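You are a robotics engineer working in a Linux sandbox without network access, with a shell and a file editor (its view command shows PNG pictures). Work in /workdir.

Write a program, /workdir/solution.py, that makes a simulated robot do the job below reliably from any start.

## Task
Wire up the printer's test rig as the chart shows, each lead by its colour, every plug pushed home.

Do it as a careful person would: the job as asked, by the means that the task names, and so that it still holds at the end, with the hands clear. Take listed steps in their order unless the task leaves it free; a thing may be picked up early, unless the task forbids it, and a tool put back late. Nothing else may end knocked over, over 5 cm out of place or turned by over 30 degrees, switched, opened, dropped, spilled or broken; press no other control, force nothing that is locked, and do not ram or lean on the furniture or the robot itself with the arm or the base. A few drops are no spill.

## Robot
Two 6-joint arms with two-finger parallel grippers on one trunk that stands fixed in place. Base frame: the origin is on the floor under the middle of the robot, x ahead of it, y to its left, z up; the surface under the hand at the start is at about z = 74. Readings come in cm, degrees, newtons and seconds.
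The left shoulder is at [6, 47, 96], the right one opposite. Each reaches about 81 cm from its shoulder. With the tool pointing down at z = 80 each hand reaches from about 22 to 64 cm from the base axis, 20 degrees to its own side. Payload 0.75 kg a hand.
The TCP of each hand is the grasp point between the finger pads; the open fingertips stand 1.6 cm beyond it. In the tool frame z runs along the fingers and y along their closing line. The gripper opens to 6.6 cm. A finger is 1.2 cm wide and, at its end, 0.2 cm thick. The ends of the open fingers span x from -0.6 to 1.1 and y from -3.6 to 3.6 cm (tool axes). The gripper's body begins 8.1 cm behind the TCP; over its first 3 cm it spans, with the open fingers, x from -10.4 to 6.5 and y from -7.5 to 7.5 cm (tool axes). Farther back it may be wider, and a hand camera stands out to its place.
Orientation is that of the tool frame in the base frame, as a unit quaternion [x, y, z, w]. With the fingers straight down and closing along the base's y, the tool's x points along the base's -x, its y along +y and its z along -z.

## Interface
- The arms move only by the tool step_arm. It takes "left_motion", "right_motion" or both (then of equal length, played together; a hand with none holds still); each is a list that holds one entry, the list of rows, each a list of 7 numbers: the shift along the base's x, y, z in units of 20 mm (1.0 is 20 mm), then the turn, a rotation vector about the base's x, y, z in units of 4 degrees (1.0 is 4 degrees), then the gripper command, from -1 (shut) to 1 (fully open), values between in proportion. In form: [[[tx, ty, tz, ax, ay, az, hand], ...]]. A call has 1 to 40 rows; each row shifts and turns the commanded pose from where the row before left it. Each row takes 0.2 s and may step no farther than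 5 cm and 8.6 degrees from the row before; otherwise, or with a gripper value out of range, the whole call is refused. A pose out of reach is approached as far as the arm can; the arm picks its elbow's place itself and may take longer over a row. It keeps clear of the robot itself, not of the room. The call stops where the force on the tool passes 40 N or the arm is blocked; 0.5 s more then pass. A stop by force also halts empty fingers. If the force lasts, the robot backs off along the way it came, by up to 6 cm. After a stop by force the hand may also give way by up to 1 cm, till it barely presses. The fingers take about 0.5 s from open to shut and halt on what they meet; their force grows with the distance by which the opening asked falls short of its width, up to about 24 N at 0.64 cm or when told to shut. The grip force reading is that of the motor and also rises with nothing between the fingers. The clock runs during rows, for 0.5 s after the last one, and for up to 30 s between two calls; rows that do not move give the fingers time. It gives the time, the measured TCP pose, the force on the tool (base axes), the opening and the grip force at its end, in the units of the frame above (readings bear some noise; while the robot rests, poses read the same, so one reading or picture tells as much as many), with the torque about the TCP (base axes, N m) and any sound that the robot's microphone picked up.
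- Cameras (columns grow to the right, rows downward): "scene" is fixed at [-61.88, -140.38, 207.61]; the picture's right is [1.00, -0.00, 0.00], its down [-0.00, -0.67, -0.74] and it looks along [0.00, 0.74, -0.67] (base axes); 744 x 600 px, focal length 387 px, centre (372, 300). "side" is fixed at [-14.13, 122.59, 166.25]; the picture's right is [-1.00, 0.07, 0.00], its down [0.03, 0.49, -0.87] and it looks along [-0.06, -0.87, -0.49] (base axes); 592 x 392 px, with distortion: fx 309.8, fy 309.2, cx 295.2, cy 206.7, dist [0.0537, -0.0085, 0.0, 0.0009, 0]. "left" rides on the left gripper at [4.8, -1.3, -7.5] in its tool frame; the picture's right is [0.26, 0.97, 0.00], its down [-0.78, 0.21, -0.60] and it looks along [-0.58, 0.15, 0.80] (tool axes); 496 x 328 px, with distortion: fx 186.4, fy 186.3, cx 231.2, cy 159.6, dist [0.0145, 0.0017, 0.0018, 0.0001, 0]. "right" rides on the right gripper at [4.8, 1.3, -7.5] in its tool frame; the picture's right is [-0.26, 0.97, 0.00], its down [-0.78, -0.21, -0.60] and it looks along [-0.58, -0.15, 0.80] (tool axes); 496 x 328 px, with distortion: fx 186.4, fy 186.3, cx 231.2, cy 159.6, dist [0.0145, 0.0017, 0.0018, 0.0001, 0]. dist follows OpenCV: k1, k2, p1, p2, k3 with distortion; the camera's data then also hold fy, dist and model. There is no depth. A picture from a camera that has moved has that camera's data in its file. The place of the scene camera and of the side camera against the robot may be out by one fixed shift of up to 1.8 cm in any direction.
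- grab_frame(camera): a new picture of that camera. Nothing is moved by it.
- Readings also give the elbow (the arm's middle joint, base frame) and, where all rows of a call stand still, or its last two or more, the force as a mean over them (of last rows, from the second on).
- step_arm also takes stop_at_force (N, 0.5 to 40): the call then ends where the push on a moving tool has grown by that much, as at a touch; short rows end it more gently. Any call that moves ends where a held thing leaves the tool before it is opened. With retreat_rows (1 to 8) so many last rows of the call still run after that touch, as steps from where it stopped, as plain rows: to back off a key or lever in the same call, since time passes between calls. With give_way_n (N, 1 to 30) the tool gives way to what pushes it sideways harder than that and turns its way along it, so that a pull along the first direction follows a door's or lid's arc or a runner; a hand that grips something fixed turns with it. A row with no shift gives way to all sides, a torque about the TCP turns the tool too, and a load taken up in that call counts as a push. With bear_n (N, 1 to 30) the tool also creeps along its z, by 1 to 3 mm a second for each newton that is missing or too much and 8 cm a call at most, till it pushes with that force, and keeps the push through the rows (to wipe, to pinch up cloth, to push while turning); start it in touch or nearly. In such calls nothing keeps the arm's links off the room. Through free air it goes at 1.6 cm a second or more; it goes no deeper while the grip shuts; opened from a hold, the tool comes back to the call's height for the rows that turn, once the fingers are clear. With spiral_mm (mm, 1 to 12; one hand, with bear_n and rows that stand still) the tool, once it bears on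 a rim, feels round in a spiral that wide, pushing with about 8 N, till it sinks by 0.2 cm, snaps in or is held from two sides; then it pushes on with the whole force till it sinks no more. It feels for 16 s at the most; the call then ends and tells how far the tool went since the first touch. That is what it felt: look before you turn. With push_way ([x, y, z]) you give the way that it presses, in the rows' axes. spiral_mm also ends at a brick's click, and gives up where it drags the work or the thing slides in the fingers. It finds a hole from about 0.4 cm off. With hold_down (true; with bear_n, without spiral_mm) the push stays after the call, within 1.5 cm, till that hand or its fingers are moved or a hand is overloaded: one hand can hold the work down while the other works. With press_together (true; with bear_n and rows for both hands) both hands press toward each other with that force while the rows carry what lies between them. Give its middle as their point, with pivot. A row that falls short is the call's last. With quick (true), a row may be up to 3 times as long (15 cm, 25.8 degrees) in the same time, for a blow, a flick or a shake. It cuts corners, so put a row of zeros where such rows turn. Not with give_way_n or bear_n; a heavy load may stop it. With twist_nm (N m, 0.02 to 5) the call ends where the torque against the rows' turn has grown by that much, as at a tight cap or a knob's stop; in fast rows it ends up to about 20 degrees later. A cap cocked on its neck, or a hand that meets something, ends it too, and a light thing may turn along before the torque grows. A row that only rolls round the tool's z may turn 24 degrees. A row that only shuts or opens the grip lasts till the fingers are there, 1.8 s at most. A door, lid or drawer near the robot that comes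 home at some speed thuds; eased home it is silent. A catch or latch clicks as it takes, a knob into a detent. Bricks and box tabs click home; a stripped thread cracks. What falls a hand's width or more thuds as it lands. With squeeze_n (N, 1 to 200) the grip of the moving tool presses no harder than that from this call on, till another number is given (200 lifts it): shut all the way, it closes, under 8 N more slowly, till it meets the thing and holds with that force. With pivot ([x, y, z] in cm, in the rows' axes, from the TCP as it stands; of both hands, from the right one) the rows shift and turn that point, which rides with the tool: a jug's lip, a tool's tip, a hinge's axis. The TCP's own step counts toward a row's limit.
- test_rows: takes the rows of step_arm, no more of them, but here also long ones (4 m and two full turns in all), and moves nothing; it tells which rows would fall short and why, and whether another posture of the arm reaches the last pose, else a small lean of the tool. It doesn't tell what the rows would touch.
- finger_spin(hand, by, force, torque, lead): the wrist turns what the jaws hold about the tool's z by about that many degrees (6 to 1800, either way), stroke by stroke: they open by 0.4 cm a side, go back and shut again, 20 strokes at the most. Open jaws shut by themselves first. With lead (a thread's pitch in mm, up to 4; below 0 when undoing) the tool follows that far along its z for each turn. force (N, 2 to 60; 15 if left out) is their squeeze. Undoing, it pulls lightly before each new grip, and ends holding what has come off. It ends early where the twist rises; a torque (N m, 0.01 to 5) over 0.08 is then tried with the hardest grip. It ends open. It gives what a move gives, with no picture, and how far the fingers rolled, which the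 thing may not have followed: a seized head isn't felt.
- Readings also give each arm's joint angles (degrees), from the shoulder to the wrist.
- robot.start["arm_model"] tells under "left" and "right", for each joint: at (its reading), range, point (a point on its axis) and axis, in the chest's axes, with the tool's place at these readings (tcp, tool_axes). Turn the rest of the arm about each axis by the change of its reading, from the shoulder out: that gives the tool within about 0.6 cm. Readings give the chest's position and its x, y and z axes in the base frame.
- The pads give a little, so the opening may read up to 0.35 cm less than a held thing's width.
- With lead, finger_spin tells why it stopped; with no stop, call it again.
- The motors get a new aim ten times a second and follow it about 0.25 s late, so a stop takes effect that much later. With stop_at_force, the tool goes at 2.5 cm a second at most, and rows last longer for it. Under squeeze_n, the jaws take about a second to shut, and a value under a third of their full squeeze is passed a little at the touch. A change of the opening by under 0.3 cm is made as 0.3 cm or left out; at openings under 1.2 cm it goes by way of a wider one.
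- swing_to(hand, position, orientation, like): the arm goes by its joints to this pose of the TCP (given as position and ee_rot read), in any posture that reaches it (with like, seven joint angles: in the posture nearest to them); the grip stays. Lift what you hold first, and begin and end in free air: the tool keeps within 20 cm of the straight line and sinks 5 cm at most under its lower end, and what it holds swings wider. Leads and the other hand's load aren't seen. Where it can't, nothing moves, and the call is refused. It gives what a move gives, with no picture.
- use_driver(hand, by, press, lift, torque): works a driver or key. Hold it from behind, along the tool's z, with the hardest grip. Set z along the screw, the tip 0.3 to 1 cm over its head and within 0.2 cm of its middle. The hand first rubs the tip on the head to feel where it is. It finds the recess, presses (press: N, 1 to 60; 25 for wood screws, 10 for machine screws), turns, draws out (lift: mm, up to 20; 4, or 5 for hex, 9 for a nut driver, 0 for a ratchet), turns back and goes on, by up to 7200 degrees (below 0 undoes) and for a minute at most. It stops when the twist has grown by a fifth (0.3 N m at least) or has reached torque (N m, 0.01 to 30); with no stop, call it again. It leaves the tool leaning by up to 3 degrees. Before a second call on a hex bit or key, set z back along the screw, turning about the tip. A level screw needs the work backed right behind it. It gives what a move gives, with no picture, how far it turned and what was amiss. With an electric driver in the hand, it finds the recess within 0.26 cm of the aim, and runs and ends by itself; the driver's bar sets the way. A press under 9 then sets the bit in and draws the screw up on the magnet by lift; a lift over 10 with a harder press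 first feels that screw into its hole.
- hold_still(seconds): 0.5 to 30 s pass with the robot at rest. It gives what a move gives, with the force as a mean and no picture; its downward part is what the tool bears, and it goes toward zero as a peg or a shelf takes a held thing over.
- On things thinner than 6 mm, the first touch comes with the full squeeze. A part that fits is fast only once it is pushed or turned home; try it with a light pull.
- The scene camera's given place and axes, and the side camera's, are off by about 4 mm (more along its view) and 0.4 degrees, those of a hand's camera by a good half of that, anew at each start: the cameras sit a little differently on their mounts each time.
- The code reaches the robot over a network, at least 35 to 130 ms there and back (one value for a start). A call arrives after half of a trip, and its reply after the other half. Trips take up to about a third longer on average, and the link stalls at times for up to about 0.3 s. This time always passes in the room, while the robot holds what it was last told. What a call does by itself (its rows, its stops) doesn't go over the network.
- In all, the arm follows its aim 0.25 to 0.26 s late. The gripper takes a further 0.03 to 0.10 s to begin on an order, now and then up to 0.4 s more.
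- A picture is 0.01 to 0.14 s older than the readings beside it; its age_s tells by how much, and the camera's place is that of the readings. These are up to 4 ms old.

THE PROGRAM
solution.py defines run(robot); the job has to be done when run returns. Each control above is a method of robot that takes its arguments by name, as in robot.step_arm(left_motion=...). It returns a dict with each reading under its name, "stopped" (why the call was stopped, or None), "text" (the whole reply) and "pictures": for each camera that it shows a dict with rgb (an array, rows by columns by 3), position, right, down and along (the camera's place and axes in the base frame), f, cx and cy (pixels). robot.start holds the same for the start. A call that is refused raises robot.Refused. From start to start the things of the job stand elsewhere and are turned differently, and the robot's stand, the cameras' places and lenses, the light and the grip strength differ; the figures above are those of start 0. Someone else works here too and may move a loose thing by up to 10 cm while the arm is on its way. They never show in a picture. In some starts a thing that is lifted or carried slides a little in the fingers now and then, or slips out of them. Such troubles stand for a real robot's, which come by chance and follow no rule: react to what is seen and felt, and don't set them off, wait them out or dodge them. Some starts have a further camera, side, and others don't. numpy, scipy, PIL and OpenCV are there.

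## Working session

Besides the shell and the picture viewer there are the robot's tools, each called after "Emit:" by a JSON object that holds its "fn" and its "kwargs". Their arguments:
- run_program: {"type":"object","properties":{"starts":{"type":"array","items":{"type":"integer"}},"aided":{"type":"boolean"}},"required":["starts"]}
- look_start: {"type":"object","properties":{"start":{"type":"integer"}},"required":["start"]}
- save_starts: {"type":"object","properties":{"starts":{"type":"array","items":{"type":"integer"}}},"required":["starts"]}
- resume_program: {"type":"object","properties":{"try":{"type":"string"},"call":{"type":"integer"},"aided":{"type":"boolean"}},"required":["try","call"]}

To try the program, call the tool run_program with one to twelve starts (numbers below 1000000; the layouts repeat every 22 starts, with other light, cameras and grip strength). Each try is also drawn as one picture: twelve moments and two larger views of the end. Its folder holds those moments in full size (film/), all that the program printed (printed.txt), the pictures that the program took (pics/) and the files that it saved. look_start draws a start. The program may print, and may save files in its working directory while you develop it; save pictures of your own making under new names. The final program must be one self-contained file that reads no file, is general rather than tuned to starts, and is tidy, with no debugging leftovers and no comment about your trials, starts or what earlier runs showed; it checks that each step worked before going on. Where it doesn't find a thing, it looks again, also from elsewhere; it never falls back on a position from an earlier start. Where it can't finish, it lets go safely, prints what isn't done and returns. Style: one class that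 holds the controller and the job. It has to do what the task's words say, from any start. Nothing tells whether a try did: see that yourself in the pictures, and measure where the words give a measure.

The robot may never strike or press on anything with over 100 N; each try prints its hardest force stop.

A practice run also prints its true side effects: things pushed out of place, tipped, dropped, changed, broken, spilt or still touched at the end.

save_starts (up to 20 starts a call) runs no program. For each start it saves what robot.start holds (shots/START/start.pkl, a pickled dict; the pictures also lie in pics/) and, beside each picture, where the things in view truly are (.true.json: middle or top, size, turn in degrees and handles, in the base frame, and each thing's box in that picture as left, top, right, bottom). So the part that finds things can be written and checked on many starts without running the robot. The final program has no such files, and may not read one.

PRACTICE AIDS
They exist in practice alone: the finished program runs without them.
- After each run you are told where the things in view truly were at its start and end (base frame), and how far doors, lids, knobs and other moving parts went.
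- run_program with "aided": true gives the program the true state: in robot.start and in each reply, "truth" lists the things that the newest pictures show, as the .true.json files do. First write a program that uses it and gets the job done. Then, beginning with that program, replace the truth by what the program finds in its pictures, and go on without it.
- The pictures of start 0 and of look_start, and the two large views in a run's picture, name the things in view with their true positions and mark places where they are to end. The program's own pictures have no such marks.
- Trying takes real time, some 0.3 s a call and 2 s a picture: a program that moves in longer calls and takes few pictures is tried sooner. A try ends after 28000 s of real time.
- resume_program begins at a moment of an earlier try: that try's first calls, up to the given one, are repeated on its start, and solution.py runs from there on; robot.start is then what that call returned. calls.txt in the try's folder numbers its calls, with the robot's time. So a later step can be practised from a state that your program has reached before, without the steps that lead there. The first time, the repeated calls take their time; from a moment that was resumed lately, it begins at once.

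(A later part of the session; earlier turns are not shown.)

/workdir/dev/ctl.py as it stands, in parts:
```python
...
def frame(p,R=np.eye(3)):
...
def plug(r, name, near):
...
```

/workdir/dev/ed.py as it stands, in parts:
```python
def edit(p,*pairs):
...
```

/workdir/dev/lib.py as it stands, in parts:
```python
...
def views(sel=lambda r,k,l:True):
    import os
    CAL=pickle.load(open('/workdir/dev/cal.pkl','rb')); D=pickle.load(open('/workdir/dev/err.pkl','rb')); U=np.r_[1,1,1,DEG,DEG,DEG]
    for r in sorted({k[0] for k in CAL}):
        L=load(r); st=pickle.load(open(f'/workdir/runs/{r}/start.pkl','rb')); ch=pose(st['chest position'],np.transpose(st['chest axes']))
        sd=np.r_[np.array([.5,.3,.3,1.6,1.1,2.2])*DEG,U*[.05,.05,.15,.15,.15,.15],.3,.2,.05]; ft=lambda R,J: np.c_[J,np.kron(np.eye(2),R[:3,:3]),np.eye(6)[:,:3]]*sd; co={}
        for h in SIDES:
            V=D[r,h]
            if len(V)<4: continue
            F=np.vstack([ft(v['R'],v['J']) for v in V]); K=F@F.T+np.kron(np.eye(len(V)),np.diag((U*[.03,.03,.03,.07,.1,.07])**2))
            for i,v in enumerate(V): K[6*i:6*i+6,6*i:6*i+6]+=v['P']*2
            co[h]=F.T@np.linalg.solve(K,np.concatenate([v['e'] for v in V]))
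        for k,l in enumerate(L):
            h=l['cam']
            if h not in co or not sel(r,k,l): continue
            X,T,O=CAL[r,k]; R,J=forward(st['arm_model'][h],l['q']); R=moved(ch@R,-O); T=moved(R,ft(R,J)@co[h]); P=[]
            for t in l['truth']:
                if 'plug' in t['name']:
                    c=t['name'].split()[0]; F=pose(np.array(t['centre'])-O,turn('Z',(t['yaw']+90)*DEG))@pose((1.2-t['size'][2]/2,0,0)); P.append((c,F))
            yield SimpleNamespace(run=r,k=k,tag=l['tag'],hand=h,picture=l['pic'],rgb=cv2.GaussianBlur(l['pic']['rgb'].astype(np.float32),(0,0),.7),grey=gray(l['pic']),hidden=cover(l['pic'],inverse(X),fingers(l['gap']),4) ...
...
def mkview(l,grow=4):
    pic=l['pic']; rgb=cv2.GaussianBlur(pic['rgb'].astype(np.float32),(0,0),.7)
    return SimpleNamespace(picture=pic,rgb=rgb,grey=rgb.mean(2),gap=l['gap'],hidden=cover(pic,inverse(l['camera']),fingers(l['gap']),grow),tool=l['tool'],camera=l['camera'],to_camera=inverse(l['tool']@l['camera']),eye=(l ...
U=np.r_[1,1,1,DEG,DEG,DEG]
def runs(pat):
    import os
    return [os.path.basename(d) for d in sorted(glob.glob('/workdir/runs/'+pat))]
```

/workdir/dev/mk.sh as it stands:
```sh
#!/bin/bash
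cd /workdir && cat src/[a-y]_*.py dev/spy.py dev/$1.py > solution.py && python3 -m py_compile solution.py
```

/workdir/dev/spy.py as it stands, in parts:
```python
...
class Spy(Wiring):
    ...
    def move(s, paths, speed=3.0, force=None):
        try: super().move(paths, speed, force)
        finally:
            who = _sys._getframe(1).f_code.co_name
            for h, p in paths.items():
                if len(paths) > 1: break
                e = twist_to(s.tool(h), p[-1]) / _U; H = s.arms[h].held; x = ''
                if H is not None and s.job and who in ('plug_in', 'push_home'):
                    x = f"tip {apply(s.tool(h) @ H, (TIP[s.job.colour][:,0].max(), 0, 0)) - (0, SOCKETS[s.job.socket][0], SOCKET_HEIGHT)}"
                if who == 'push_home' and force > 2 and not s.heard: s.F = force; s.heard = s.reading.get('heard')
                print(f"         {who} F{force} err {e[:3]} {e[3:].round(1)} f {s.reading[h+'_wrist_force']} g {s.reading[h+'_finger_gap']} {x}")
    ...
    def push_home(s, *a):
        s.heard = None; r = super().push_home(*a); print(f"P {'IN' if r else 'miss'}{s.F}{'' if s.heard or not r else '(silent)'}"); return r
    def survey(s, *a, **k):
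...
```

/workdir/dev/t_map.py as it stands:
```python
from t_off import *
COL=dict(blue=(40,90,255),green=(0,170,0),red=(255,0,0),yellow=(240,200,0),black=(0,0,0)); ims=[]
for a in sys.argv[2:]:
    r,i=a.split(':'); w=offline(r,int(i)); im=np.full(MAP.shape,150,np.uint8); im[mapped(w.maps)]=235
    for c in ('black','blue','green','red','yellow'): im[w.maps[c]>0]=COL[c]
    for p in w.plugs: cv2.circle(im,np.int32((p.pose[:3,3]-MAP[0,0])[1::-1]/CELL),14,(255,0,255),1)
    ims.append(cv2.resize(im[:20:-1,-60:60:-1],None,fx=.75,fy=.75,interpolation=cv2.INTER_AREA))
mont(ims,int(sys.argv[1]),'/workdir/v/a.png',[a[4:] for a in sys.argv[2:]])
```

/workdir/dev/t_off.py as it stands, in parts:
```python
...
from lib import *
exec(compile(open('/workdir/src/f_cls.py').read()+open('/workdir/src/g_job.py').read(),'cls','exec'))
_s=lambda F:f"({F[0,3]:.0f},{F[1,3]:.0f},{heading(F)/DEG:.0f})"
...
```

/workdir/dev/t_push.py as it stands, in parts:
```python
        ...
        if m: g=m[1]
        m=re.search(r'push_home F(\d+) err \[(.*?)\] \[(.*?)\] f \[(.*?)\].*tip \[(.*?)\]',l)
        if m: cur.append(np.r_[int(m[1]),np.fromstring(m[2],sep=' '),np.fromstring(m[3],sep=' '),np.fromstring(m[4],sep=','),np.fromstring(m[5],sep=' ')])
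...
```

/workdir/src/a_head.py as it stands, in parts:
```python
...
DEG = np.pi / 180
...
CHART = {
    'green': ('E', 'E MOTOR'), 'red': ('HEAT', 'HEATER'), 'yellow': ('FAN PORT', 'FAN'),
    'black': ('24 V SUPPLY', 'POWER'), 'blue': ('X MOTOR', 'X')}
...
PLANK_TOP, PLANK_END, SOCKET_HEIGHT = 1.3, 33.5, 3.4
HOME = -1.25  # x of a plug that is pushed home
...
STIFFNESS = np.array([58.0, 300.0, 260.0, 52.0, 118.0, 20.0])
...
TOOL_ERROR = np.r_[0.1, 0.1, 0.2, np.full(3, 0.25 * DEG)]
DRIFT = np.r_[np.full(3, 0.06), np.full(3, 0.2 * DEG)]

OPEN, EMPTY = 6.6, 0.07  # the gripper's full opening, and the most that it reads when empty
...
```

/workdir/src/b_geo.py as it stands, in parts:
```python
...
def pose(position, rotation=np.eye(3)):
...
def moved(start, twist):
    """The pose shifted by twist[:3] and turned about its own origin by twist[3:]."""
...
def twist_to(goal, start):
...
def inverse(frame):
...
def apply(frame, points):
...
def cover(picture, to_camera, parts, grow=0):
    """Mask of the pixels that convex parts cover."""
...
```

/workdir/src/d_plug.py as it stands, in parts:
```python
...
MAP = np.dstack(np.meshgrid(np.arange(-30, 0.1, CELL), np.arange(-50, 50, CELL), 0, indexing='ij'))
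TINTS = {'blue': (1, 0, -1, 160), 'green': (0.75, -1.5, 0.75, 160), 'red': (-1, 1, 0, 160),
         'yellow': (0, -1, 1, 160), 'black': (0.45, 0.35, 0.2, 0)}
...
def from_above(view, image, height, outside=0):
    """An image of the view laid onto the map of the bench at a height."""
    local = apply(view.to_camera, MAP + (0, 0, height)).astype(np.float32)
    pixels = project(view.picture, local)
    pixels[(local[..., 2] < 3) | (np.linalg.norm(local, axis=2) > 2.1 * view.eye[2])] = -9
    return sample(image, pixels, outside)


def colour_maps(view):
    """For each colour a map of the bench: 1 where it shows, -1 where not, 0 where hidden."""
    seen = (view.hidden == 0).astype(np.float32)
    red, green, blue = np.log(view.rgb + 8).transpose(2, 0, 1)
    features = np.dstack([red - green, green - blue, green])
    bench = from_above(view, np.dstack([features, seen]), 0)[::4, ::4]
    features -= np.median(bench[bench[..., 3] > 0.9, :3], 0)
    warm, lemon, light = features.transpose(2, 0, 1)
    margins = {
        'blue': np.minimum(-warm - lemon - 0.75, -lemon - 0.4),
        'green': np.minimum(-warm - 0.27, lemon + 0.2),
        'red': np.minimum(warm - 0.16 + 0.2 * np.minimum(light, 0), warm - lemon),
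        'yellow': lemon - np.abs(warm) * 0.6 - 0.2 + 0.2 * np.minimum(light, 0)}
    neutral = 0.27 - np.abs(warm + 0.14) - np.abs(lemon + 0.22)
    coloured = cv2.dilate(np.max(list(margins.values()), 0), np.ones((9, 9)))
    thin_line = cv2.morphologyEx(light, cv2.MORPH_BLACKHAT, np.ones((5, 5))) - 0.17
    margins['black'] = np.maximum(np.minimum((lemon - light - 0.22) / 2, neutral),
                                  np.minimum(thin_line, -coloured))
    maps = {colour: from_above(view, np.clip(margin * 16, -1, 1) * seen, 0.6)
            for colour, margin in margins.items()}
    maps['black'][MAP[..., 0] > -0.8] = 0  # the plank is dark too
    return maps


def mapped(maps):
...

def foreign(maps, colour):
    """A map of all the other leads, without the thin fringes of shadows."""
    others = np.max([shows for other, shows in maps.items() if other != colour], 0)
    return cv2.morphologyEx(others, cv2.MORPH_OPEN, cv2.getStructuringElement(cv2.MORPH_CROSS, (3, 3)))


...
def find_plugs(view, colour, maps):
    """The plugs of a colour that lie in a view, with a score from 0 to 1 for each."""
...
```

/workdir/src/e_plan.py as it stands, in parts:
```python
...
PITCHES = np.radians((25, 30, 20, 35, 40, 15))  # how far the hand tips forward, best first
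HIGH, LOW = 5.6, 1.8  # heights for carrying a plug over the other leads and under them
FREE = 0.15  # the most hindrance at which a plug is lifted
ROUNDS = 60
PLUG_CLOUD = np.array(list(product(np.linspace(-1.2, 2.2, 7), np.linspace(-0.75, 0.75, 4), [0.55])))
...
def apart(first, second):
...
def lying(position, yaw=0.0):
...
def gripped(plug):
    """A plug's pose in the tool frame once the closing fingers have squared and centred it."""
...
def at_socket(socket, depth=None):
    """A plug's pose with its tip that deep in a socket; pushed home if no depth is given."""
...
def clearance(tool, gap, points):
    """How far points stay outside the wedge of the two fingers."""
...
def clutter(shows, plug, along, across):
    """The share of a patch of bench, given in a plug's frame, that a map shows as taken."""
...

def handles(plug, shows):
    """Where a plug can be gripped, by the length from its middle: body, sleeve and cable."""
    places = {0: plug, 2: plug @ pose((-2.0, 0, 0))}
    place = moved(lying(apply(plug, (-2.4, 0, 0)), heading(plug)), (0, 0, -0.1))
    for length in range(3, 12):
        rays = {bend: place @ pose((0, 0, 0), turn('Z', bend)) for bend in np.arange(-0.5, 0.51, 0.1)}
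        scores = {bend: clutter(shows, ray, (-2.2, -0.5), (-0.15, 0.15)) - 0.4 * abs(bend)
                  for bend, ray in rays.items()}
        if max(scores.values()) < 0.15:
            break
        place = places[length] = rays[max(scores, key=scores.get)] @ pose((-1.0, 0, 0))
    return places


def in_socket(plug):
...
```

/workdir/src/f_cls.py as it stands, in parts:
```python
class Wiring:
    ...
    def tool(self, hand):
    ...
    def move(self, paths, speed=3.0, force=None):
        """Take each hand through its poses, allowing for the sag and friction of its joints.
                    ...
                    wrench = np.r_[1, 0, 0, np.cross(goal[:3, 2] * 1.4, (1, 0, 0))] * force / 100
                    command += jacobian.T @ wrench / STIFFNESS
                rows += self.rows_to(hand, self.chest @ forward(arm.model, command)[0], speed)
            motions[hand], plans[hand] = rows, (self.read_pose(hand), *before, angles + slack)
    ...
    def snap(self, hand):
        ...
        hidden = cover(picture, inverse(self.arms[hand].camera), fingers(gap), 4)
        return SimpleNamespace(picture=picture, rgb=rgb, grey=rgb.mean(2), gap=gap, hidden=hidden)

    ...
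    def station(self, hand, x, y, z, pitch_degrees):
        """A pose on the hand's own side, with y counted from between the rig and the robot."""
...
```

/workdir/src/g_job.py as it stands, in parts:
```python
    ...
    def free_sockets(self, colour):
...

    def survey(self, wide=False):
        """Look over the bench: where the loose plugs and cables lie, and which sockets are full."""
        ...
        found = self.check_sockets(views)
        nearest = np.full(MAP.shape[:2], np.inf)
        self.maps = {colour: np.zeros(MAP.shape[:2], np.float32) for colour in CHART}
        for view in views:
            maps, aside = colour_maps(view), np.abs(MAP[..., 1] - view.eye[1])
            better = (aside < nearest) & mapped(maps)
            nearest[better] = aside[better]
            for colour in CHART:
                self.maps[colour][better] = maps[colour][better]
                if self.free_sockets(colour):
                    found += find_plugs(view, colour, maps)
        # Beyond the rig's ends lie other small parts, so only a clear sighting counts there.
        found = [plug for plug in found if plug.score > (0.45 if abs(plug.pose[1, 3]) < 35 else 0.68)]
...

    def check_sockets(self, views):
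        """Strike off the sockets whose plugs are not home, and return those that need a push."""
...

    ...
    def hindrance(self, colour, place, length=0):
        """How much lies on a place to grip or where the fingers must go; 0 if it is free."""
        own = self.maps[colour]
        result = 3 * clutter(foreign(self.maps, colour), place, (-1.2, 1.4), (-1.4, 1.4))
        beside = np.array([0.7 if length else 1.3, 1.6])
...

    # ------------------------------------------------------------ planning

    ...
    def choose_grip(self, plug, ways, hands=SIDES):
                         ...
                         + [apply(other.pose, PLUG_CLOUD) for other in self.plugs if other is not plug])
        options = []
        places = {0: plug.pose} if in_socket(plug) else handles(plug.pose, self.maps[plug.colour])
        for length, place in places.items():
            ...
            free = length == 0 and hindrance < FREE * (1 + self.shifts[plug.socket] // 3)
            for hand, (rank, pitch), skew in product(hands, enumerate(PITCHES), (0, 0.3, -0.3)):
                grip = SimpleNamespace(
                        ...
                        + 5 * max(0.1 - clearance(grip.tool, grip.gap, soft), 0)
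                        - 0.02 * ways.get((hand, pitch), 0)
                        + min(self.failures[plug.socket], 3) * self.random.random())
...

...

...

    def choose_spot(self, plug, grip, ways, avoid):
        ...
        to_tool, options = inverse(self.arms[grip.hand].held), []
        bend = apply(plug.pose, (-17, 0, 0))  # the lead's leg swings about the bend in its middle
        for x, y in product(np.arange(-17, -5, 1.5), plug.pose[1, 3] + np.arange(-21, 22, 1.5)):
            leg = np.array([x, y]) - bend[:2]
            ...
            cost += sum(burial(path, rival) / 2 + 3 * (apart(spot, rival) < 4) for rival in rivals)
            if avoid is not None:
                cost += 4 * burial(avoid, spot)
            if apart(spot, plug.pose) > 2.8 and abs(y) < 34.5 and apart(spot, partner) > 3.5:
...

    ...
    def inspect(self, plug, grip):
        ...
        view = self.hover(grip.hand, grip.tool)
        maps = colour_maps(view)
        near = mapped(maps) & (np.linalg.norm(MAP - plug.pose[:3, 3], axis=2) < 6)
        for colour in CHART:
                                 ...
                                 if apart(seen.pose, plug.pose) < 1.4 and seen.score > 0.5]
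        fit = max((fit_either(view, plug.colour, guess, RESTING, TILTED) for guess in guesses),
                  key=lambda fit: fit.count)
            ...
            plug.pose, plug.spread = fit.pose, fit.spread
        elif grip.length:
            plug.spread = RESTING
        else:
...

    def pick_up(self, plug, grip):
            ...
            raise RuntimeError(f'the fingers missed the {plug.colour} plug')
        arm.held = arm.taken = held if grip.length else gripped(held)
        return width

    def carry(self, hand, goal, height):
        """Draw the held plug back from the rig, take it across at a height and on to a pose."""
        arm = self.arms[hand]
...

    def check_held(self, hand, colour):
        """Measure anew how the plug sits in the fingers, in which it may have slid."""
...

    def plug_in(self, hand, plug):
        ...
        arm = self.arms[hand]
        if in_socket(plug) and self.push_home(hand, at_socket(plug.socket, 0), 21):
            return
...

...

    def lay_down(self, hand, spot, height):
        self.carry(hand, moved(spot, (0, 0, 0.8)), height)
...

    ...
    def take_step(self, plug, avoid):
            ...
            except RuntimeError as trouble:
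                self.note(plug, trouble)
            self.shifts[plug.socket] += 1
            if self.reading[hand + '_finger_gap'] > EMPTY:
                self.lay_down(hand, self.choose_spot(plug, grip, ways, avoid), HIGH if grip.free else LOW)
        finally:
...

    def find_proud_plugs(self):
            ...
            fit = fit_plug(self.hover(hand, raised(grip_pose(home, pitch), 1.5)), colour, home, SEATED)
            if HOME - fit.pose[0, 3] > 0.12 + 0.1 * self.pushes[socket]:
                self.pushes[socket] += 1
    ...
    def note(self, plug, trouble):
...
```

```bash
cd /workdir/dev && cat ed.py && cp -r ../src ../src_015 && cat > /tmp/e1.py <<'E'
import sys; sys.path.insert(0,'/workdir/dev')
from ed import edit
edit('src/a_head.py',
("DRIFT = np.r_", "WIND_UP = 6.4 * DEG  # a shoulder that is told to go much farther than this counts as blocked\nDRIFT = np.r_"))
edit('src/d_plug.py',
("TINTS = {", "HANGING = np.clip(4.0 + 0.2 * MAP[..., 0], 0.3, SOCKET_HEIGHT)  # height of a plugged-in lead\nTINTS = {"),
("local = apply(view.to_camera, MAP + (0, 0, height)).astype(np.float32)",
 "local = apply(view.to_camera, MAP + np.multiply.outer(height, (0, 0, 1))).astype(np.float32)"),
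("def colour_maps(view):", "def colour_maps(view, hanging=()):"),
(("    margins['black'] = np.maximum(", "def foreign("), '''    sheen = np.minimum((lemon - light + 0.14) / 2, neutral - 0.08)
    margins['black'] = np.maximum(np.minimum((lemon - light - 0.22) / 2, neutral),
                                  np.minimum(np.maximum(thin_line, sheen), -coloured))
    maps = {colour: from_above(view, np.clip(margin * 16, -1, 1) * seen,
                               HANGING if colour in hanging else 0.6)
            for colour, margin in margins.items()}
    maps['black'][MAP[..., 0] > -0.8] = 0  # the plank is dark too
    return maps


'''))
edit('src/e_plan.py',
("ROUNDS = 60", "ROUNDS = 80\nWIGGLE = [(0, 0, -0.12), (0, 0.15, 0), (0, 0, 0.08), (0, -0.15, 0), (0, 0, -0.05)]"))
edit('src/f_cls.py',
("""                    command += jacobian.T @ wrench / STIFFNESS
""", """                    wind = jacobian.T @ wrench / STIFFNESS
                    command += wind * WIND_UP / max(abs(wind[0]), WIND_UP)
"""))
edit('src/g_job.py',
(("        nearest = np.full(MAP.shape[:2], np.inf)", "        # Beyond the rig's ends"), '''        self.maps = {colour: np.zeros(MAP.shape[:2], np.float32) for colour in CHART}
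        for width in (np.inf, 20, 13, 6.5):
            for view in views:
                self.update_maps(view, np.abs(MAP[..., 1] - view.eye[1]) < width)
        for view in views:
            maps = colour_maps(view)
            for colour in filter(self.free_sockets, CHART):
                found += find_plugs(view, colour, maps)
'''),
("    def check_sockets(self, views):", '''    def update_maps(self, view, area):
        """Take over what a view shows of an area of the bench."""
        view.maps = view.maps or colour_maps(
            view, [colour for colour in CHART if not self.free_sockets(colour)])
        for colour, shows in view.maps.items():
            np.copyto(self.maps[colour], shows, where=area & (shows != 0))

    def check_sockets(self, views):'''),
(("        own = self.maps[colour]\n", "    # ------------------------------------------------------------ planning"), '''        own, others = self.maps[colour], foreign(self.maps, colour)
        result = 3 * clutter(others, place, (-2.0 if length else -1.2, 1.4), (-1.4, 1.4))
        beside = np.array([0.7 if length else 1.3, 1.6])
        result += (1.5 if length else 0.3) * sum(
            clutter(own, place, (-0.8, 0.5), beside * side) for side in (1, -1))
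        if length == 0 and colour != 'black':  # a black cable may only show as a gap in the plug
            result += 1.5 * clutter(-own, place, (-0.8, 0.8), (-0.5, 0.5))
        return result

'''),
("""        bend = apply(plug.pose, (-17, 0, 0))  # the lead's leg swings about the bend in its middle
""", """        # The lead's leg swings about the bend in its middle.
        bend = apply(plug.pose if plug.pose[0, 0] > -0.3 else partner, (-17, 0, 0))
"""),
("""            if avoid is not None:
                cost += 4""", """            if not grip.free:
                cost += 40 * swept(others, grip.tool, spot @ to_tool)
            if avoid is not None:
                cost += 4"""),
(("        maps = colour_maps(view)\n        near =", "        fit = max((fit_either"), '''        self.update_maps(view, np.linalg.norm(MAP - plug.pose[:3, 3], axis=2) < 6)
        guesses = [plug.pose] + [
            seen.pose for seen in find_plugs(view, plug.colour, colour_maps(view))
            if apart(seen.pose, plug.pose) < 1.4 and seen.score > 0.5]
'''),
("""        elif grip.length:
""", """        elif self.failures[plug.socket] and clutter(
                self.maps[plug.colour], plug.pose, (-3.0, 1.2), (-0.5, 0.5)) > 0.15:
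"""),
("""        arm.held = arm.taken = held if grip.length else gripped(held)
""", """        arm.held = arm.taken = held if grip.length else gripped(held)
        if grip.free and not in_socket(plug):  # draw the tip out from under what lies on it
            covered = clutter(foreign(self.maps, plug.colour), plug.pose, (1.2, 3.0), (-1, 1)) > 0.05
            self.lead(hand, [plug.pose @ pose((-2.2 if covered else -0.7, 0, 0.3))])
"""),
(("    def carry(self, hand, goal, height):", "    def check_held("), '''    def lead(self, hand, poses):
        """Take the held plug through some poses, and yield if its lead pulls back."""
        tools = [frame @ inverse(self.arms[hand].held) for frame in poses]
        self.move({hand: tools}, 2.0)
        if self.reading[hand + '_finger_gap'] < EMPTY:
            raise RuntimeError('a plug has slipped from the fingers')
        lag = (self.tool(hand) - tools[-1])[:2, 3]
        if np.hypot(*lag) > 1.15:
            self.move({hand: [moved(self.tool(hand), (*lag / np.hypot(*lag), 0))]}, 2.0)
            raise RuntimeError('a lead is caught')

    def carry(self, hand, goal, height):
        """Draw the held plug back from the rig, take it across at a height and on to a pose."""
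        start = self.tool(hand) @ self.arms[hand].held
        start = moved(start, (min(-5 - start[0, 3], 0), 0, 0.3))
        first, last = (moved(frame, (0, 0, height - frame[2, 3])) for frame in (start, goal))
        count = 1 + int(apart(first, last) / 6)
        legs = [[start, first]] + [[moved(first, twist_to(last, first) * (leg + 1) / count)]
                                   for leg in range(count)]
        legs[-1].append(goal)
        for leg in legs:
            self.lead(hand, leg)

'''),
(("        if in_socket(plug) and self.push_home", "    def lay_down("), '''        mouth = at_socket(plug.socket, 0)
        if not in_socket(plug):
            self.carry(hand, moved(mouth, (-2.6, 0, 0)), HIGH)
        elif self.push_home(hand, mouth):
            return
        for attempt, offset in enumerate(AIMS):
            aim = moved(mouth, (0, *offset))
            for gap in (1.7, 1.1, 0.65, 0.3):
                self.move({hand: [moved(aim, (-gap, 0, 0)) @ inverse(arm.held)]}, 1.0)
                if gap > 1.0:
                    self.check_held(hand, plug.colour)
            lined_up = np.abs(self.tip(hand, aim)[1:]).max() < 0.15 + 0.05 * attempt
            if lined_up and self.push_home(hand, aim):
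                return
        raise RuntimeError(f'the {plug.colour} plug does not go into {plug.socket}')

    def tip(self, hand, mouth):
        """Where the held plug's tip is, counted from where it would enter the socket."""
        return ((self.tool(hand) @ self.arms[hand].held - mouth) @ (2.2, 0, 0, 1))[:3]

    def slide(self, hand, mouth, newtons, wiggle=()):
        """Push or pull the held plug along a socket, giving way to it. Return if it clicked."""
        tip = self.tip(hand, mouth)
        depth = min(max(tip[0], 0) + 0.3 * np.sign(newtons), HOME - mouth[0, 3] + 0.05)
        goal = moved(mouth, (depth, *tip[1:] * (tip[0] > 0)))
        self.move({hand: [moved(goal, shift) @ inverse(self.arms[hand].held)
                          for shift in ((0, 0, 0), *wiggle)]}, 0.5, newtons)
        return 'snap' in str(self.reading.get('heard'))

    def push_home(self, hand, mouth):
        """Push ever harder until the plug clicks home, or draw it out again. Return which."""
        for newtons in (1, 5, 9, 13, 17, 21, 25):
            if self.slide(hand, mouth, newtons, WIGGLE if newtons > 15 else ()):
                self.slide(hand, mouth, max(newtons + 3, 15))
                self.slide(hand, mouth, 0)
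                return True
            if newtons > 5 and self.tip(hand, mouth)[0] < 0.14 + 0.008 * newtons:
                break
        for newtons in range(0, -17, -2):
            self.slide(hand, mouth, newtons, WIGGLE if newtons < -5 else ())
            if self.tip(hand, mouth)[0] < 0.3:
                self.move({hand: [moved(mouth, (-2.4, 0, 0)) @ inverse(self.arms[hand].held)]}, 1.0, 0.0)
                return False
        self.slide(hand, mouth, 17, WIGGLE)  # it holds, so it had clicked in before
        self.slide(hand, mouth, 0)
        return True

'''))
edit('src/e_plan.py',
("ROUNDS = 80", "ROUNDS = 80\nAIMS = [(0, -0.03), (0, -0.08), (0, -0.22), (0, 0.15), (0.2, -0.05), (-0.2, -0.05)]"),
("def handles(", '''def swept(shows, start, end):
    """The share of taken bench on the straight way of the fingertips between two tool poses."""
    start, end = apply(start, (0.3, 0, 1)), apply(end, (0.3, 0, 1))
    way = (end - start)[:2]
    return clutter(shows, lying(start, np.arctan2(way[1], way[0])), (0, np.hypot(*way) + 1), (-1, 1))


def handles('''))
E
cd /workdir && python3 /tmp/e1.py && grep -n "mapped" src/*.py
```

```text
def edit(p,*pairs):
    p='/workdir/'+p; s=open(p).read()
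    for a,b in pairs:
        if isinstance(a,tuple):
            i=s.index(a[0]); j=s.index(a[1],i) if a[1] else len(s); s=s[:i]+b+s[j:]
        else:
            assert s.count(a)==1,(a,s.count(a)); s=s.replace(a,b)
    open(p,'w').write(s)
```

```bash
cd /workdir && cat > /tmp/e2.py <<'E'
import sys; sys.path.insert(0,'/workdir/dev')
from ed import edit
edit('src/g_job.py',
("""        elif self.failures[plug.socket] and clutter(
                self.maps[plug.colour], plug.pose, (-3.0, 1.2), (-0.5, 0.5)) > 0.15:
""", """        elif grip.length or (self.failures[plug.socket] and clutter(
                self.maps[plug.colour], plug.pose, (-3.0, 1.2), (-0.5, 0.5)) > 0.15):
"""),
("for newtons in range(0, -17, -2):", "for newtons in (0, -2, -4, -6):"),
("WIGGLE if newtons < -5 else ()", "WIGGLE if newtons < -3 else ()"),
("0.12 + 0.1 * self.pushes[socket]", "0.12 + 0.05 * min(self.pushes[socket], 2)"),
("""                self.note(plug, trouble)
        self.move({hand: [self.station(hand, -17, 25""", """                self.note(plug, trouble)
        else:
            self.survey()
        self.move({hand: [self.station(hand, -17, 25"""))
edit('src/f_cls.py',
("return SimpleNamespace(picture=picture, rgb=rgb, grey=rgb.mean(2), gap=gap, hidden=hidden)",
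 "return SimpleNamespace(picture=picture, rgb=rgb, grey=rgb.mean(2), gap=gap, hidden=hidden,\n                               maps=None)"))
edit('dev/lib.py',("gap=l['gap'],hidden=cover(pic,","gap=l['gap'],maps=None,hidden=cover(pic,"),
("def runs(pat):","def mapped(M): return np.abs(M['blue'])+np.abs(M['red'])>=1\ndef runs(pat):"))
edit('dev/spy.py',
("who in ('plug_in', 'push_home'):","who in ('plug_in', 'push_home', 'slide'):"),
("if who == 'push_home' and force > 2 and not s.heard: s.F = force;","if who == 'slide' and force > 2 and not s.heard: s.F = force;"),
("s.heard = None; r =","s.heard = None; s.F = 0; r ="))
E
python3 /tmp/e2.py && dev/mk.sh e9 && cd dev && sed -i 's/push_home F(/slide F(-?/' t_push.py && python3 t_off.py '015_start1[0189]' 3 && python3 t_map.py 3 015_start15:49 015_start15:183 015_start18:125 015_start11:125 015_start0:175 015_start0:55 015_start19:195 015_start19:145 015_start14:113
```

```text
start10 9 lost 0  min 0.80 red (-3,-20,-1) HEAT  r 25 0 0 h0.00  3/0/0 s
start10 35 lost 0  min 0.53 green (-6,-7,8) E MOTOR aside r 25 2 0 h0.81 (-6,-12,-5) 2/0/0 s
start10 61 lost 0  min 0.60 black (-10,8,-35) POWER  l 25 0 0 h0.00  2/0/0 s
start10 87 lost 0  min 0.58 black (-5,17,-28) 24 V SUPPLY  l 25 0 0 h0.00  2/0/0 s
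start10 119 lost 0  min 0.64 green (-7,-8,16) E MOTOR  r 25 0 0 h0.04  2/0/0 s
start10 145 lost 0  min 0.81 green (-11,-4,61) E  r 25 0 0 h0.00  2/0/0 s
015_start10 183 none 10 set()
start11 9 lost 0  min 0.81 red (-11,-21,18) HEAT  r 25 0 0 h0.00 (-17,0,46) 2/0/3 s
start11 37 lost 0  min 0.82 black (-9,14,35) POWER  l 25 0 0 h0.00  2/0/0 s
start11 69 lost 0  min 0.80 blue (-3,20,51) X MOTOR  l 25 4 0 h1.82 (-6,23,46) 2/0/0 s
start11 95 lost 0  min 0.82 yellow (-11,-5,18) FAN  r 25 0 0 h0.00  2/0/0 s
start11 125 lost 0  min 0.75 green (-6,-5,65) E  r 25 9 0 h0.40 (-6,-13,36) 1/0/0 s
015_start11 151 none 10 set()
start18 9 lost 0  min 0.71 red (-3,-26,8) HEAT  r 25 0 0 h0.00  2/0/0 s
start18 41 lost 0  min 0.72 yellow (-11,1,74) FAN PORT  r 25 0 0 h0.05  2/0/0 s
start18 69 lost 0  min 0.72 green (-2,-19,11) E MOTOR  r 25 0 0 h0.00  2/0/0 s
start18 97 lost 0  min 0.75 blue (-4,25,35) X MOTOR  l 25 0 0 h0.00  2/0/0 s
start18 125 lost 0  min 0.79 black (-7,5,-61) POWER  l 20 4 0 h0.22 (-6,8,-39) 1/0/0 s
015_start18 158 none 10 set()
start19 9 lost 0  min 0.74 green (-8,-11,8) E MOTOR  r 25 0 0 h0.02  2/0/0 s
start19 35 lost 0  min 0.75 green (-4,-5,15) E  r 40 0 0 h0.00  2/0/0 s
start19 61 lost 0  min 0.74 red (-12,-18,-53) HEAT  r 25 0 0 h0.00  2/0/0 s
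start19 89 lost 0  min 0.71 yellow (-10,-12,-38) FAN  r 25 0 0 h0.00  2/0/0 s
start19 115 lost 0  min 0.72 yellow (-11,3,61) FAN PORT  r 25 0 0 h0.00  2/0/0 s
start19 145 lost 0  min 0.67 black (-12,-3,-27) 24 V SUPPLY  l 25 2 0 h0.32 (-11,-0,-12) 2/0/0 s
start19 171 lost 0  min 0.85 black (-15,1,-76) POWER  l 25 0 0 h0.00  1/0/0 s
015_start19 195 none 9 set()
start19 213 lost 0 {'E', 'HEAT'} min 0.70 red (1,-23,-1) HEAT  r 35 6 0 h0.00 (-6,-21,5) 2/0/0 s
start19 237 lost 0  min 0.86 black (-13,1,-74) POWER  l 25 0 0 h0.00  2/0/0 s
```

View /workdir/v/a.png

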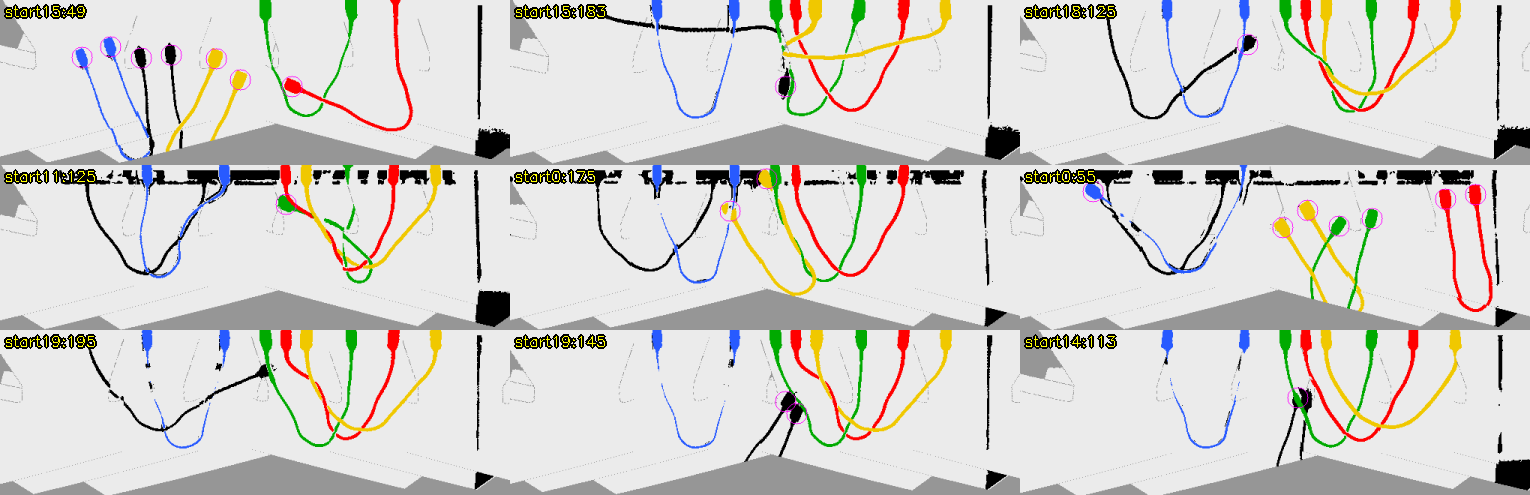

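```bash
cd /workdir && cat > /tmp/e3.py <<'E'
import sys; sys.path.insert(0,'/workdir/dev')
from ed import edit
edit('src/d_plug.py',
("np.minimum(-warm - lemon - 0.75, -lemon - 0.4)", "np.minimum(-warm - lemon - 0.62, -lemon - 0.35)"),
(("    maps = {colour: from_above(view, np.clip(margin", "def foreign("), '''    maps = {}
    for colour, margin in margins.items():
        height = HANGING if colour in hanging else 0.6
        maps[colour] = from_above(view, np.clip(margin * 16, -1, 1) * seen, height)
        if colour == 'black':  # it cannot be told from the dark plank behind it
            maps[colour][MAP[..., 0] > height * view.eye[0] / view.eye[2] - 0.25] = 0
    return maps


'''))
edit('src/e_plan.py',
("HIGH, LOW =", "STEEP = np.radians((3, -10))  # further pitches, of no use at a socket\nHIGH, LOW ="))
edit('src/g_job.py',
("(-2.0 if length else -1.2, 1.4)", "(-1.2, 1.4)"),
("""    def survey(self, wide=False):""", """    def finished_leads(self):
        return [colour for colour in CHART if not self.free_sockets(colour)]

    def survey(self, wide=False):"""),
("""colour_maps(
            view, [colour for colour in CHART if not self.free_sockets(colour)])""", "colour_maps(view, self.finished_leads())"),
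("""        options = []
        places =""", """        loops = np.any([self.maps[colour] > 0.5 for colour in self.finished_leads()], 0)
        loops = np.dstack([MAP[..., :2], HANGING])[loops & (MAP[..., 0] < -3)][::5]
        options = []
        places ="""),
("product(hands, enumerate(PITCHES), (0, 0.3, -0.3)):", "product(hands, enumerate((*PITCHES, *STEEP)), (0, 0.3, -0.3)):"),
("""                        - 0.02 * ways""", """                        + 2 * max(-clearance(grip.tool, grip.gap, loops), 0)
                        - 0.02 * ways"""))
E
python3 /tmp/e3.py && dev/mk.sh e9 && cd dev && python3 t_off.py '015_start*[014]' 1 | grep -v "h0.00  " && python3 t_map.py 3 015_start11:125 015_start0:55 015_start19:195
```

```text
start0 27 lost 0  min 0.77 blue (-3,29,12) X aside l 25 3 0 h0.67 (-8,30,18) 3/0/0 s
start0 55 lost 0  min 0.80 blue (-4,30,55) X MOTOR  l 25 10 0 h0.03 (-6,24,35) 2/0/0 s
start0 63 lost 0  min 0.82 blue (-5,31,50) X MOTOR  l 25 6 0 h0.00 (-6,26,31) 2/0/0 s
start0 71 lost 0  min 0.82 blue (-8,30,52) X MOTOR  l 15 0 0 h0.06  3/0/0 s
start0 79 lost 0  min 0.81 blue (-10,28,50) X MOTOR  l 25 7 0 h0.21 (-8,25,28) 3/0/0 s
start0 87 lost 0  min 0.85 blue (-9,26,37) X MOTOR  l 25 0 0 h0.03  3/0/0 s
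start0 107 lost 0  min 0.83 yellow (-10,-2,50) FAN PORT aside r 25 0 0 h0.00 (-12,1,46) 2/0/0 s
start0 115 lost 0  min 0.82 yellow (-7,-4,53) FAN aside r 25 0 0 h0.05 (-6,-12,22) 3/0/0 s
start0 175 lost 0  min 0.73 yellow (-2,-0,40) FAN  r 20 9 0 h0.86 (-6,1,41) 2/0/0 s
start0 183 lost 1 {'E'} min 0.63 yellow (-2,-3,17) FAN  r 25 7 0 h1.19 (-6,0,25) 2/0/0 s
start0 191 lost 0  min 0.73 yellow (-5,-3,13) FAN aside r 25 6 0 h0.63 (-11,0,24) 2/0/0 s
start0 199 lost 0  min 0.78 yellow (-9,-1,27) FAN aside r 25 7 0 h0.66 (-16,-1,33) 2/0/0 s
start0 207 lost 0  min 0.72 yellow (-8,-3,22) FAN aside r 25 6 0 h0.51 (-8,-6,9) 2/0/0 s
start0 215 lost 0  min 0.63 green (-6,-8,21) E  r 25 3 0 h0.32 (-8,-3,29) 2/0/0 s
start0 223 lost 0  min 0.75 yellow (-8,-4,23) FAN aside r 25 8 0 h0.81 (-10,2,31) 2/0/0 s
start0 231 lost 0  min 0.78 yellow (-7,0,30) FAN aside r 25 4 0 h0.60 (-14,-1,31) 2/0/0 s
start0 239 lost 0  min 0.61 green (-7,7,63) E  r 30 3 0 h0.54 (-6,-0,32) 2/0/0 s
start0 247 lost 0  min 0.74 yellow (-7,0,28) FAN aside r 25 4 0 h0.67 (-12,0,31) 2/0/0 s
start0 255 lost 0  min 0.80 yellow (-7,0,29) FAN aside r 25 4 0 h0.63 (-12,0,32) 2/0/0 s
start0 263 lost 0  min 0.76 yellow (-6,0,29) FAN aside r 25 4 0 h0.29 (-12,0,33) 2/0/0 s
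start0 285 lost 0  min 0.87 green (-11,-5,77) E  r 40 0 0 h0.02  1/0/0 s
start0 293 lost 0  min 0.83 green (-11,-5,83) E  r 40 0 0 h0.09  2/0/0 s
015_start0 303 none 10 set()
start1 19 lost 0  min 0.79 yellow (-7,0,-5) FAN aside r 15 0 0 h0.00 (-6,-12,-28) 2/0/0 s
start1 87 lost 0  min 0.87 blue (-11,25,30) X aside l 35 0 0 h0.00 (-8,22,13) 2/0/0 s
015_start1 133 none 10 set()
start10 19 lost 1  min 0.80 green (-9,-5,13) E aside r 25 5 0 h0.37 (-8,-11,-5) 2/0/0 s
start10 27 lost 0  min 0.54 green (-8,-7,19) E aside r 25 7 0 h0.79 (-12,-4,27) 3/0/0 s
start10 35 lost 0  min 0.53 green (-6,-7,8) E MOTOR aside r 25 2 0 h0.81 (-6,-12,-5) 3/0/0 s
start10 69 lost 0  min 0.64 green (-7,-8,16) E MOTOR  r 25 0 0 h0.05  2/0/0 s
start10 77 lost 0  min 0.64 green (-7,-8,16) E MOTOR  r 20 0 0 h0.04  2/0/0 s
start10 99 lost 0  min 0.58 green (-7,-8,12) E MOTOR  r 25 0 0 h0.11  2/0/0 s
start10 109 lost 0  min 0.60 blue (-13,25,47) X MOTOR  l 25 0 0 h0.05  2/0/0 s
start10 119 lost 0  min 0.64 green (-7,-8,16) E MOTOR  r 20 0 0 h0.04  1/0/0 s
start10 137 lost 0  min 0.78 yellow (-8,-3,-17) FAN aside r 20 0 0 h0.00 (-11,-9,-30) 2/0/0 s
start10 155 lost 0  min 0.80 yellow (-7,-7,-20) FAN  r 20 3 0 h0.21 (-11,-9,-24) 1/0/0 s
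start10 173 lost 0  min 0.85 yellow (-11,-2,70) FAN PORT  r 25 0 0 h0.14  1/0/0 s
015_start10 183 none 10 set()
start11 9 lost 0  min 0.81 red (-11,-21,18) HEAT  r 25 0 0 h0.00 (-17,0,46) 2/0/3 s
start11 27 lost 0  min 0.80 red (-17,0,77) HEAT  l 25 0 0 h0.02  3/0/0 s
start11 49 lost 0  min 0.82 black (-12,18,33) 24 V SUPPLY  l 20 2 0 h0.21 (-12,15,19) 2/0/0 s
start11 59 lost 0  min 0.82 blue (-3,15,15) X  l 30 0 0 h0.03  2/0/0 s
start11 79 lost 0  min 0.81 yellow (-10,-2,30) FAN  r 25 2 0 h0.24 (-12,-5,18) 1/0/0 s
start11 125 lost 0  min 0.75 green (-6,-5,65) E  r 25 9 0 h0.40 (-6,-13,36) 1/0/0 s
start11 133 lost 0  min 0.91 green (-10,-4,86) E  r 25 0 0 h0.00 (-14,-4,46) 1/0/0 s
015_start11 151 none 10 set()
start14 19 lost 0  min 0.55 yellow (-6,0,-7) FAN aside l 25 0 0 h0.00 (-17,-18,-46) 2/0/0 s
start14 37 lost 0  min 0.77 red (-4,-25,-7) HEAT  r 25 0 0 h0.00 (-17,-4,46) 2/0/1 s
start14 65 lost 0  min 0.77 yellow (-15,-12,-54) FAN  l 20 7 0 h0.93 (-12,-10,-32) 2/0/0 s
start14 113 lost 1  min 0.63 black (-11,-4,-10) 24 V SUPPLY  l 20 4 0 h1.19 (-11,-1,0) 1/0/0 s
015_start14 143 none 10 set()
start4 29 lost 0  min 0.81 green (-5,-15,17) E  r 25 0 0 h0.00 (-16,-1,46) 2/0/2 s
start4 47 lost 0  min 0.70 green (-6,-7,36) E  r 35 0 -0.3 h0.08 (-11,2,46) 2/0/1 s
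start4 55 lost 0  min 0.68 green (-8,-5,63) E  r 25 0 0 h0.03 (-12,1,46) 2/0/1 s
start4 133 lost 0  min 0.83 red (-15,-20,-14) HEAT  r 25 2 0 h0.30 (-17,-17,-3) 1/0/0 s
015_start4 163 none 10 set()
```

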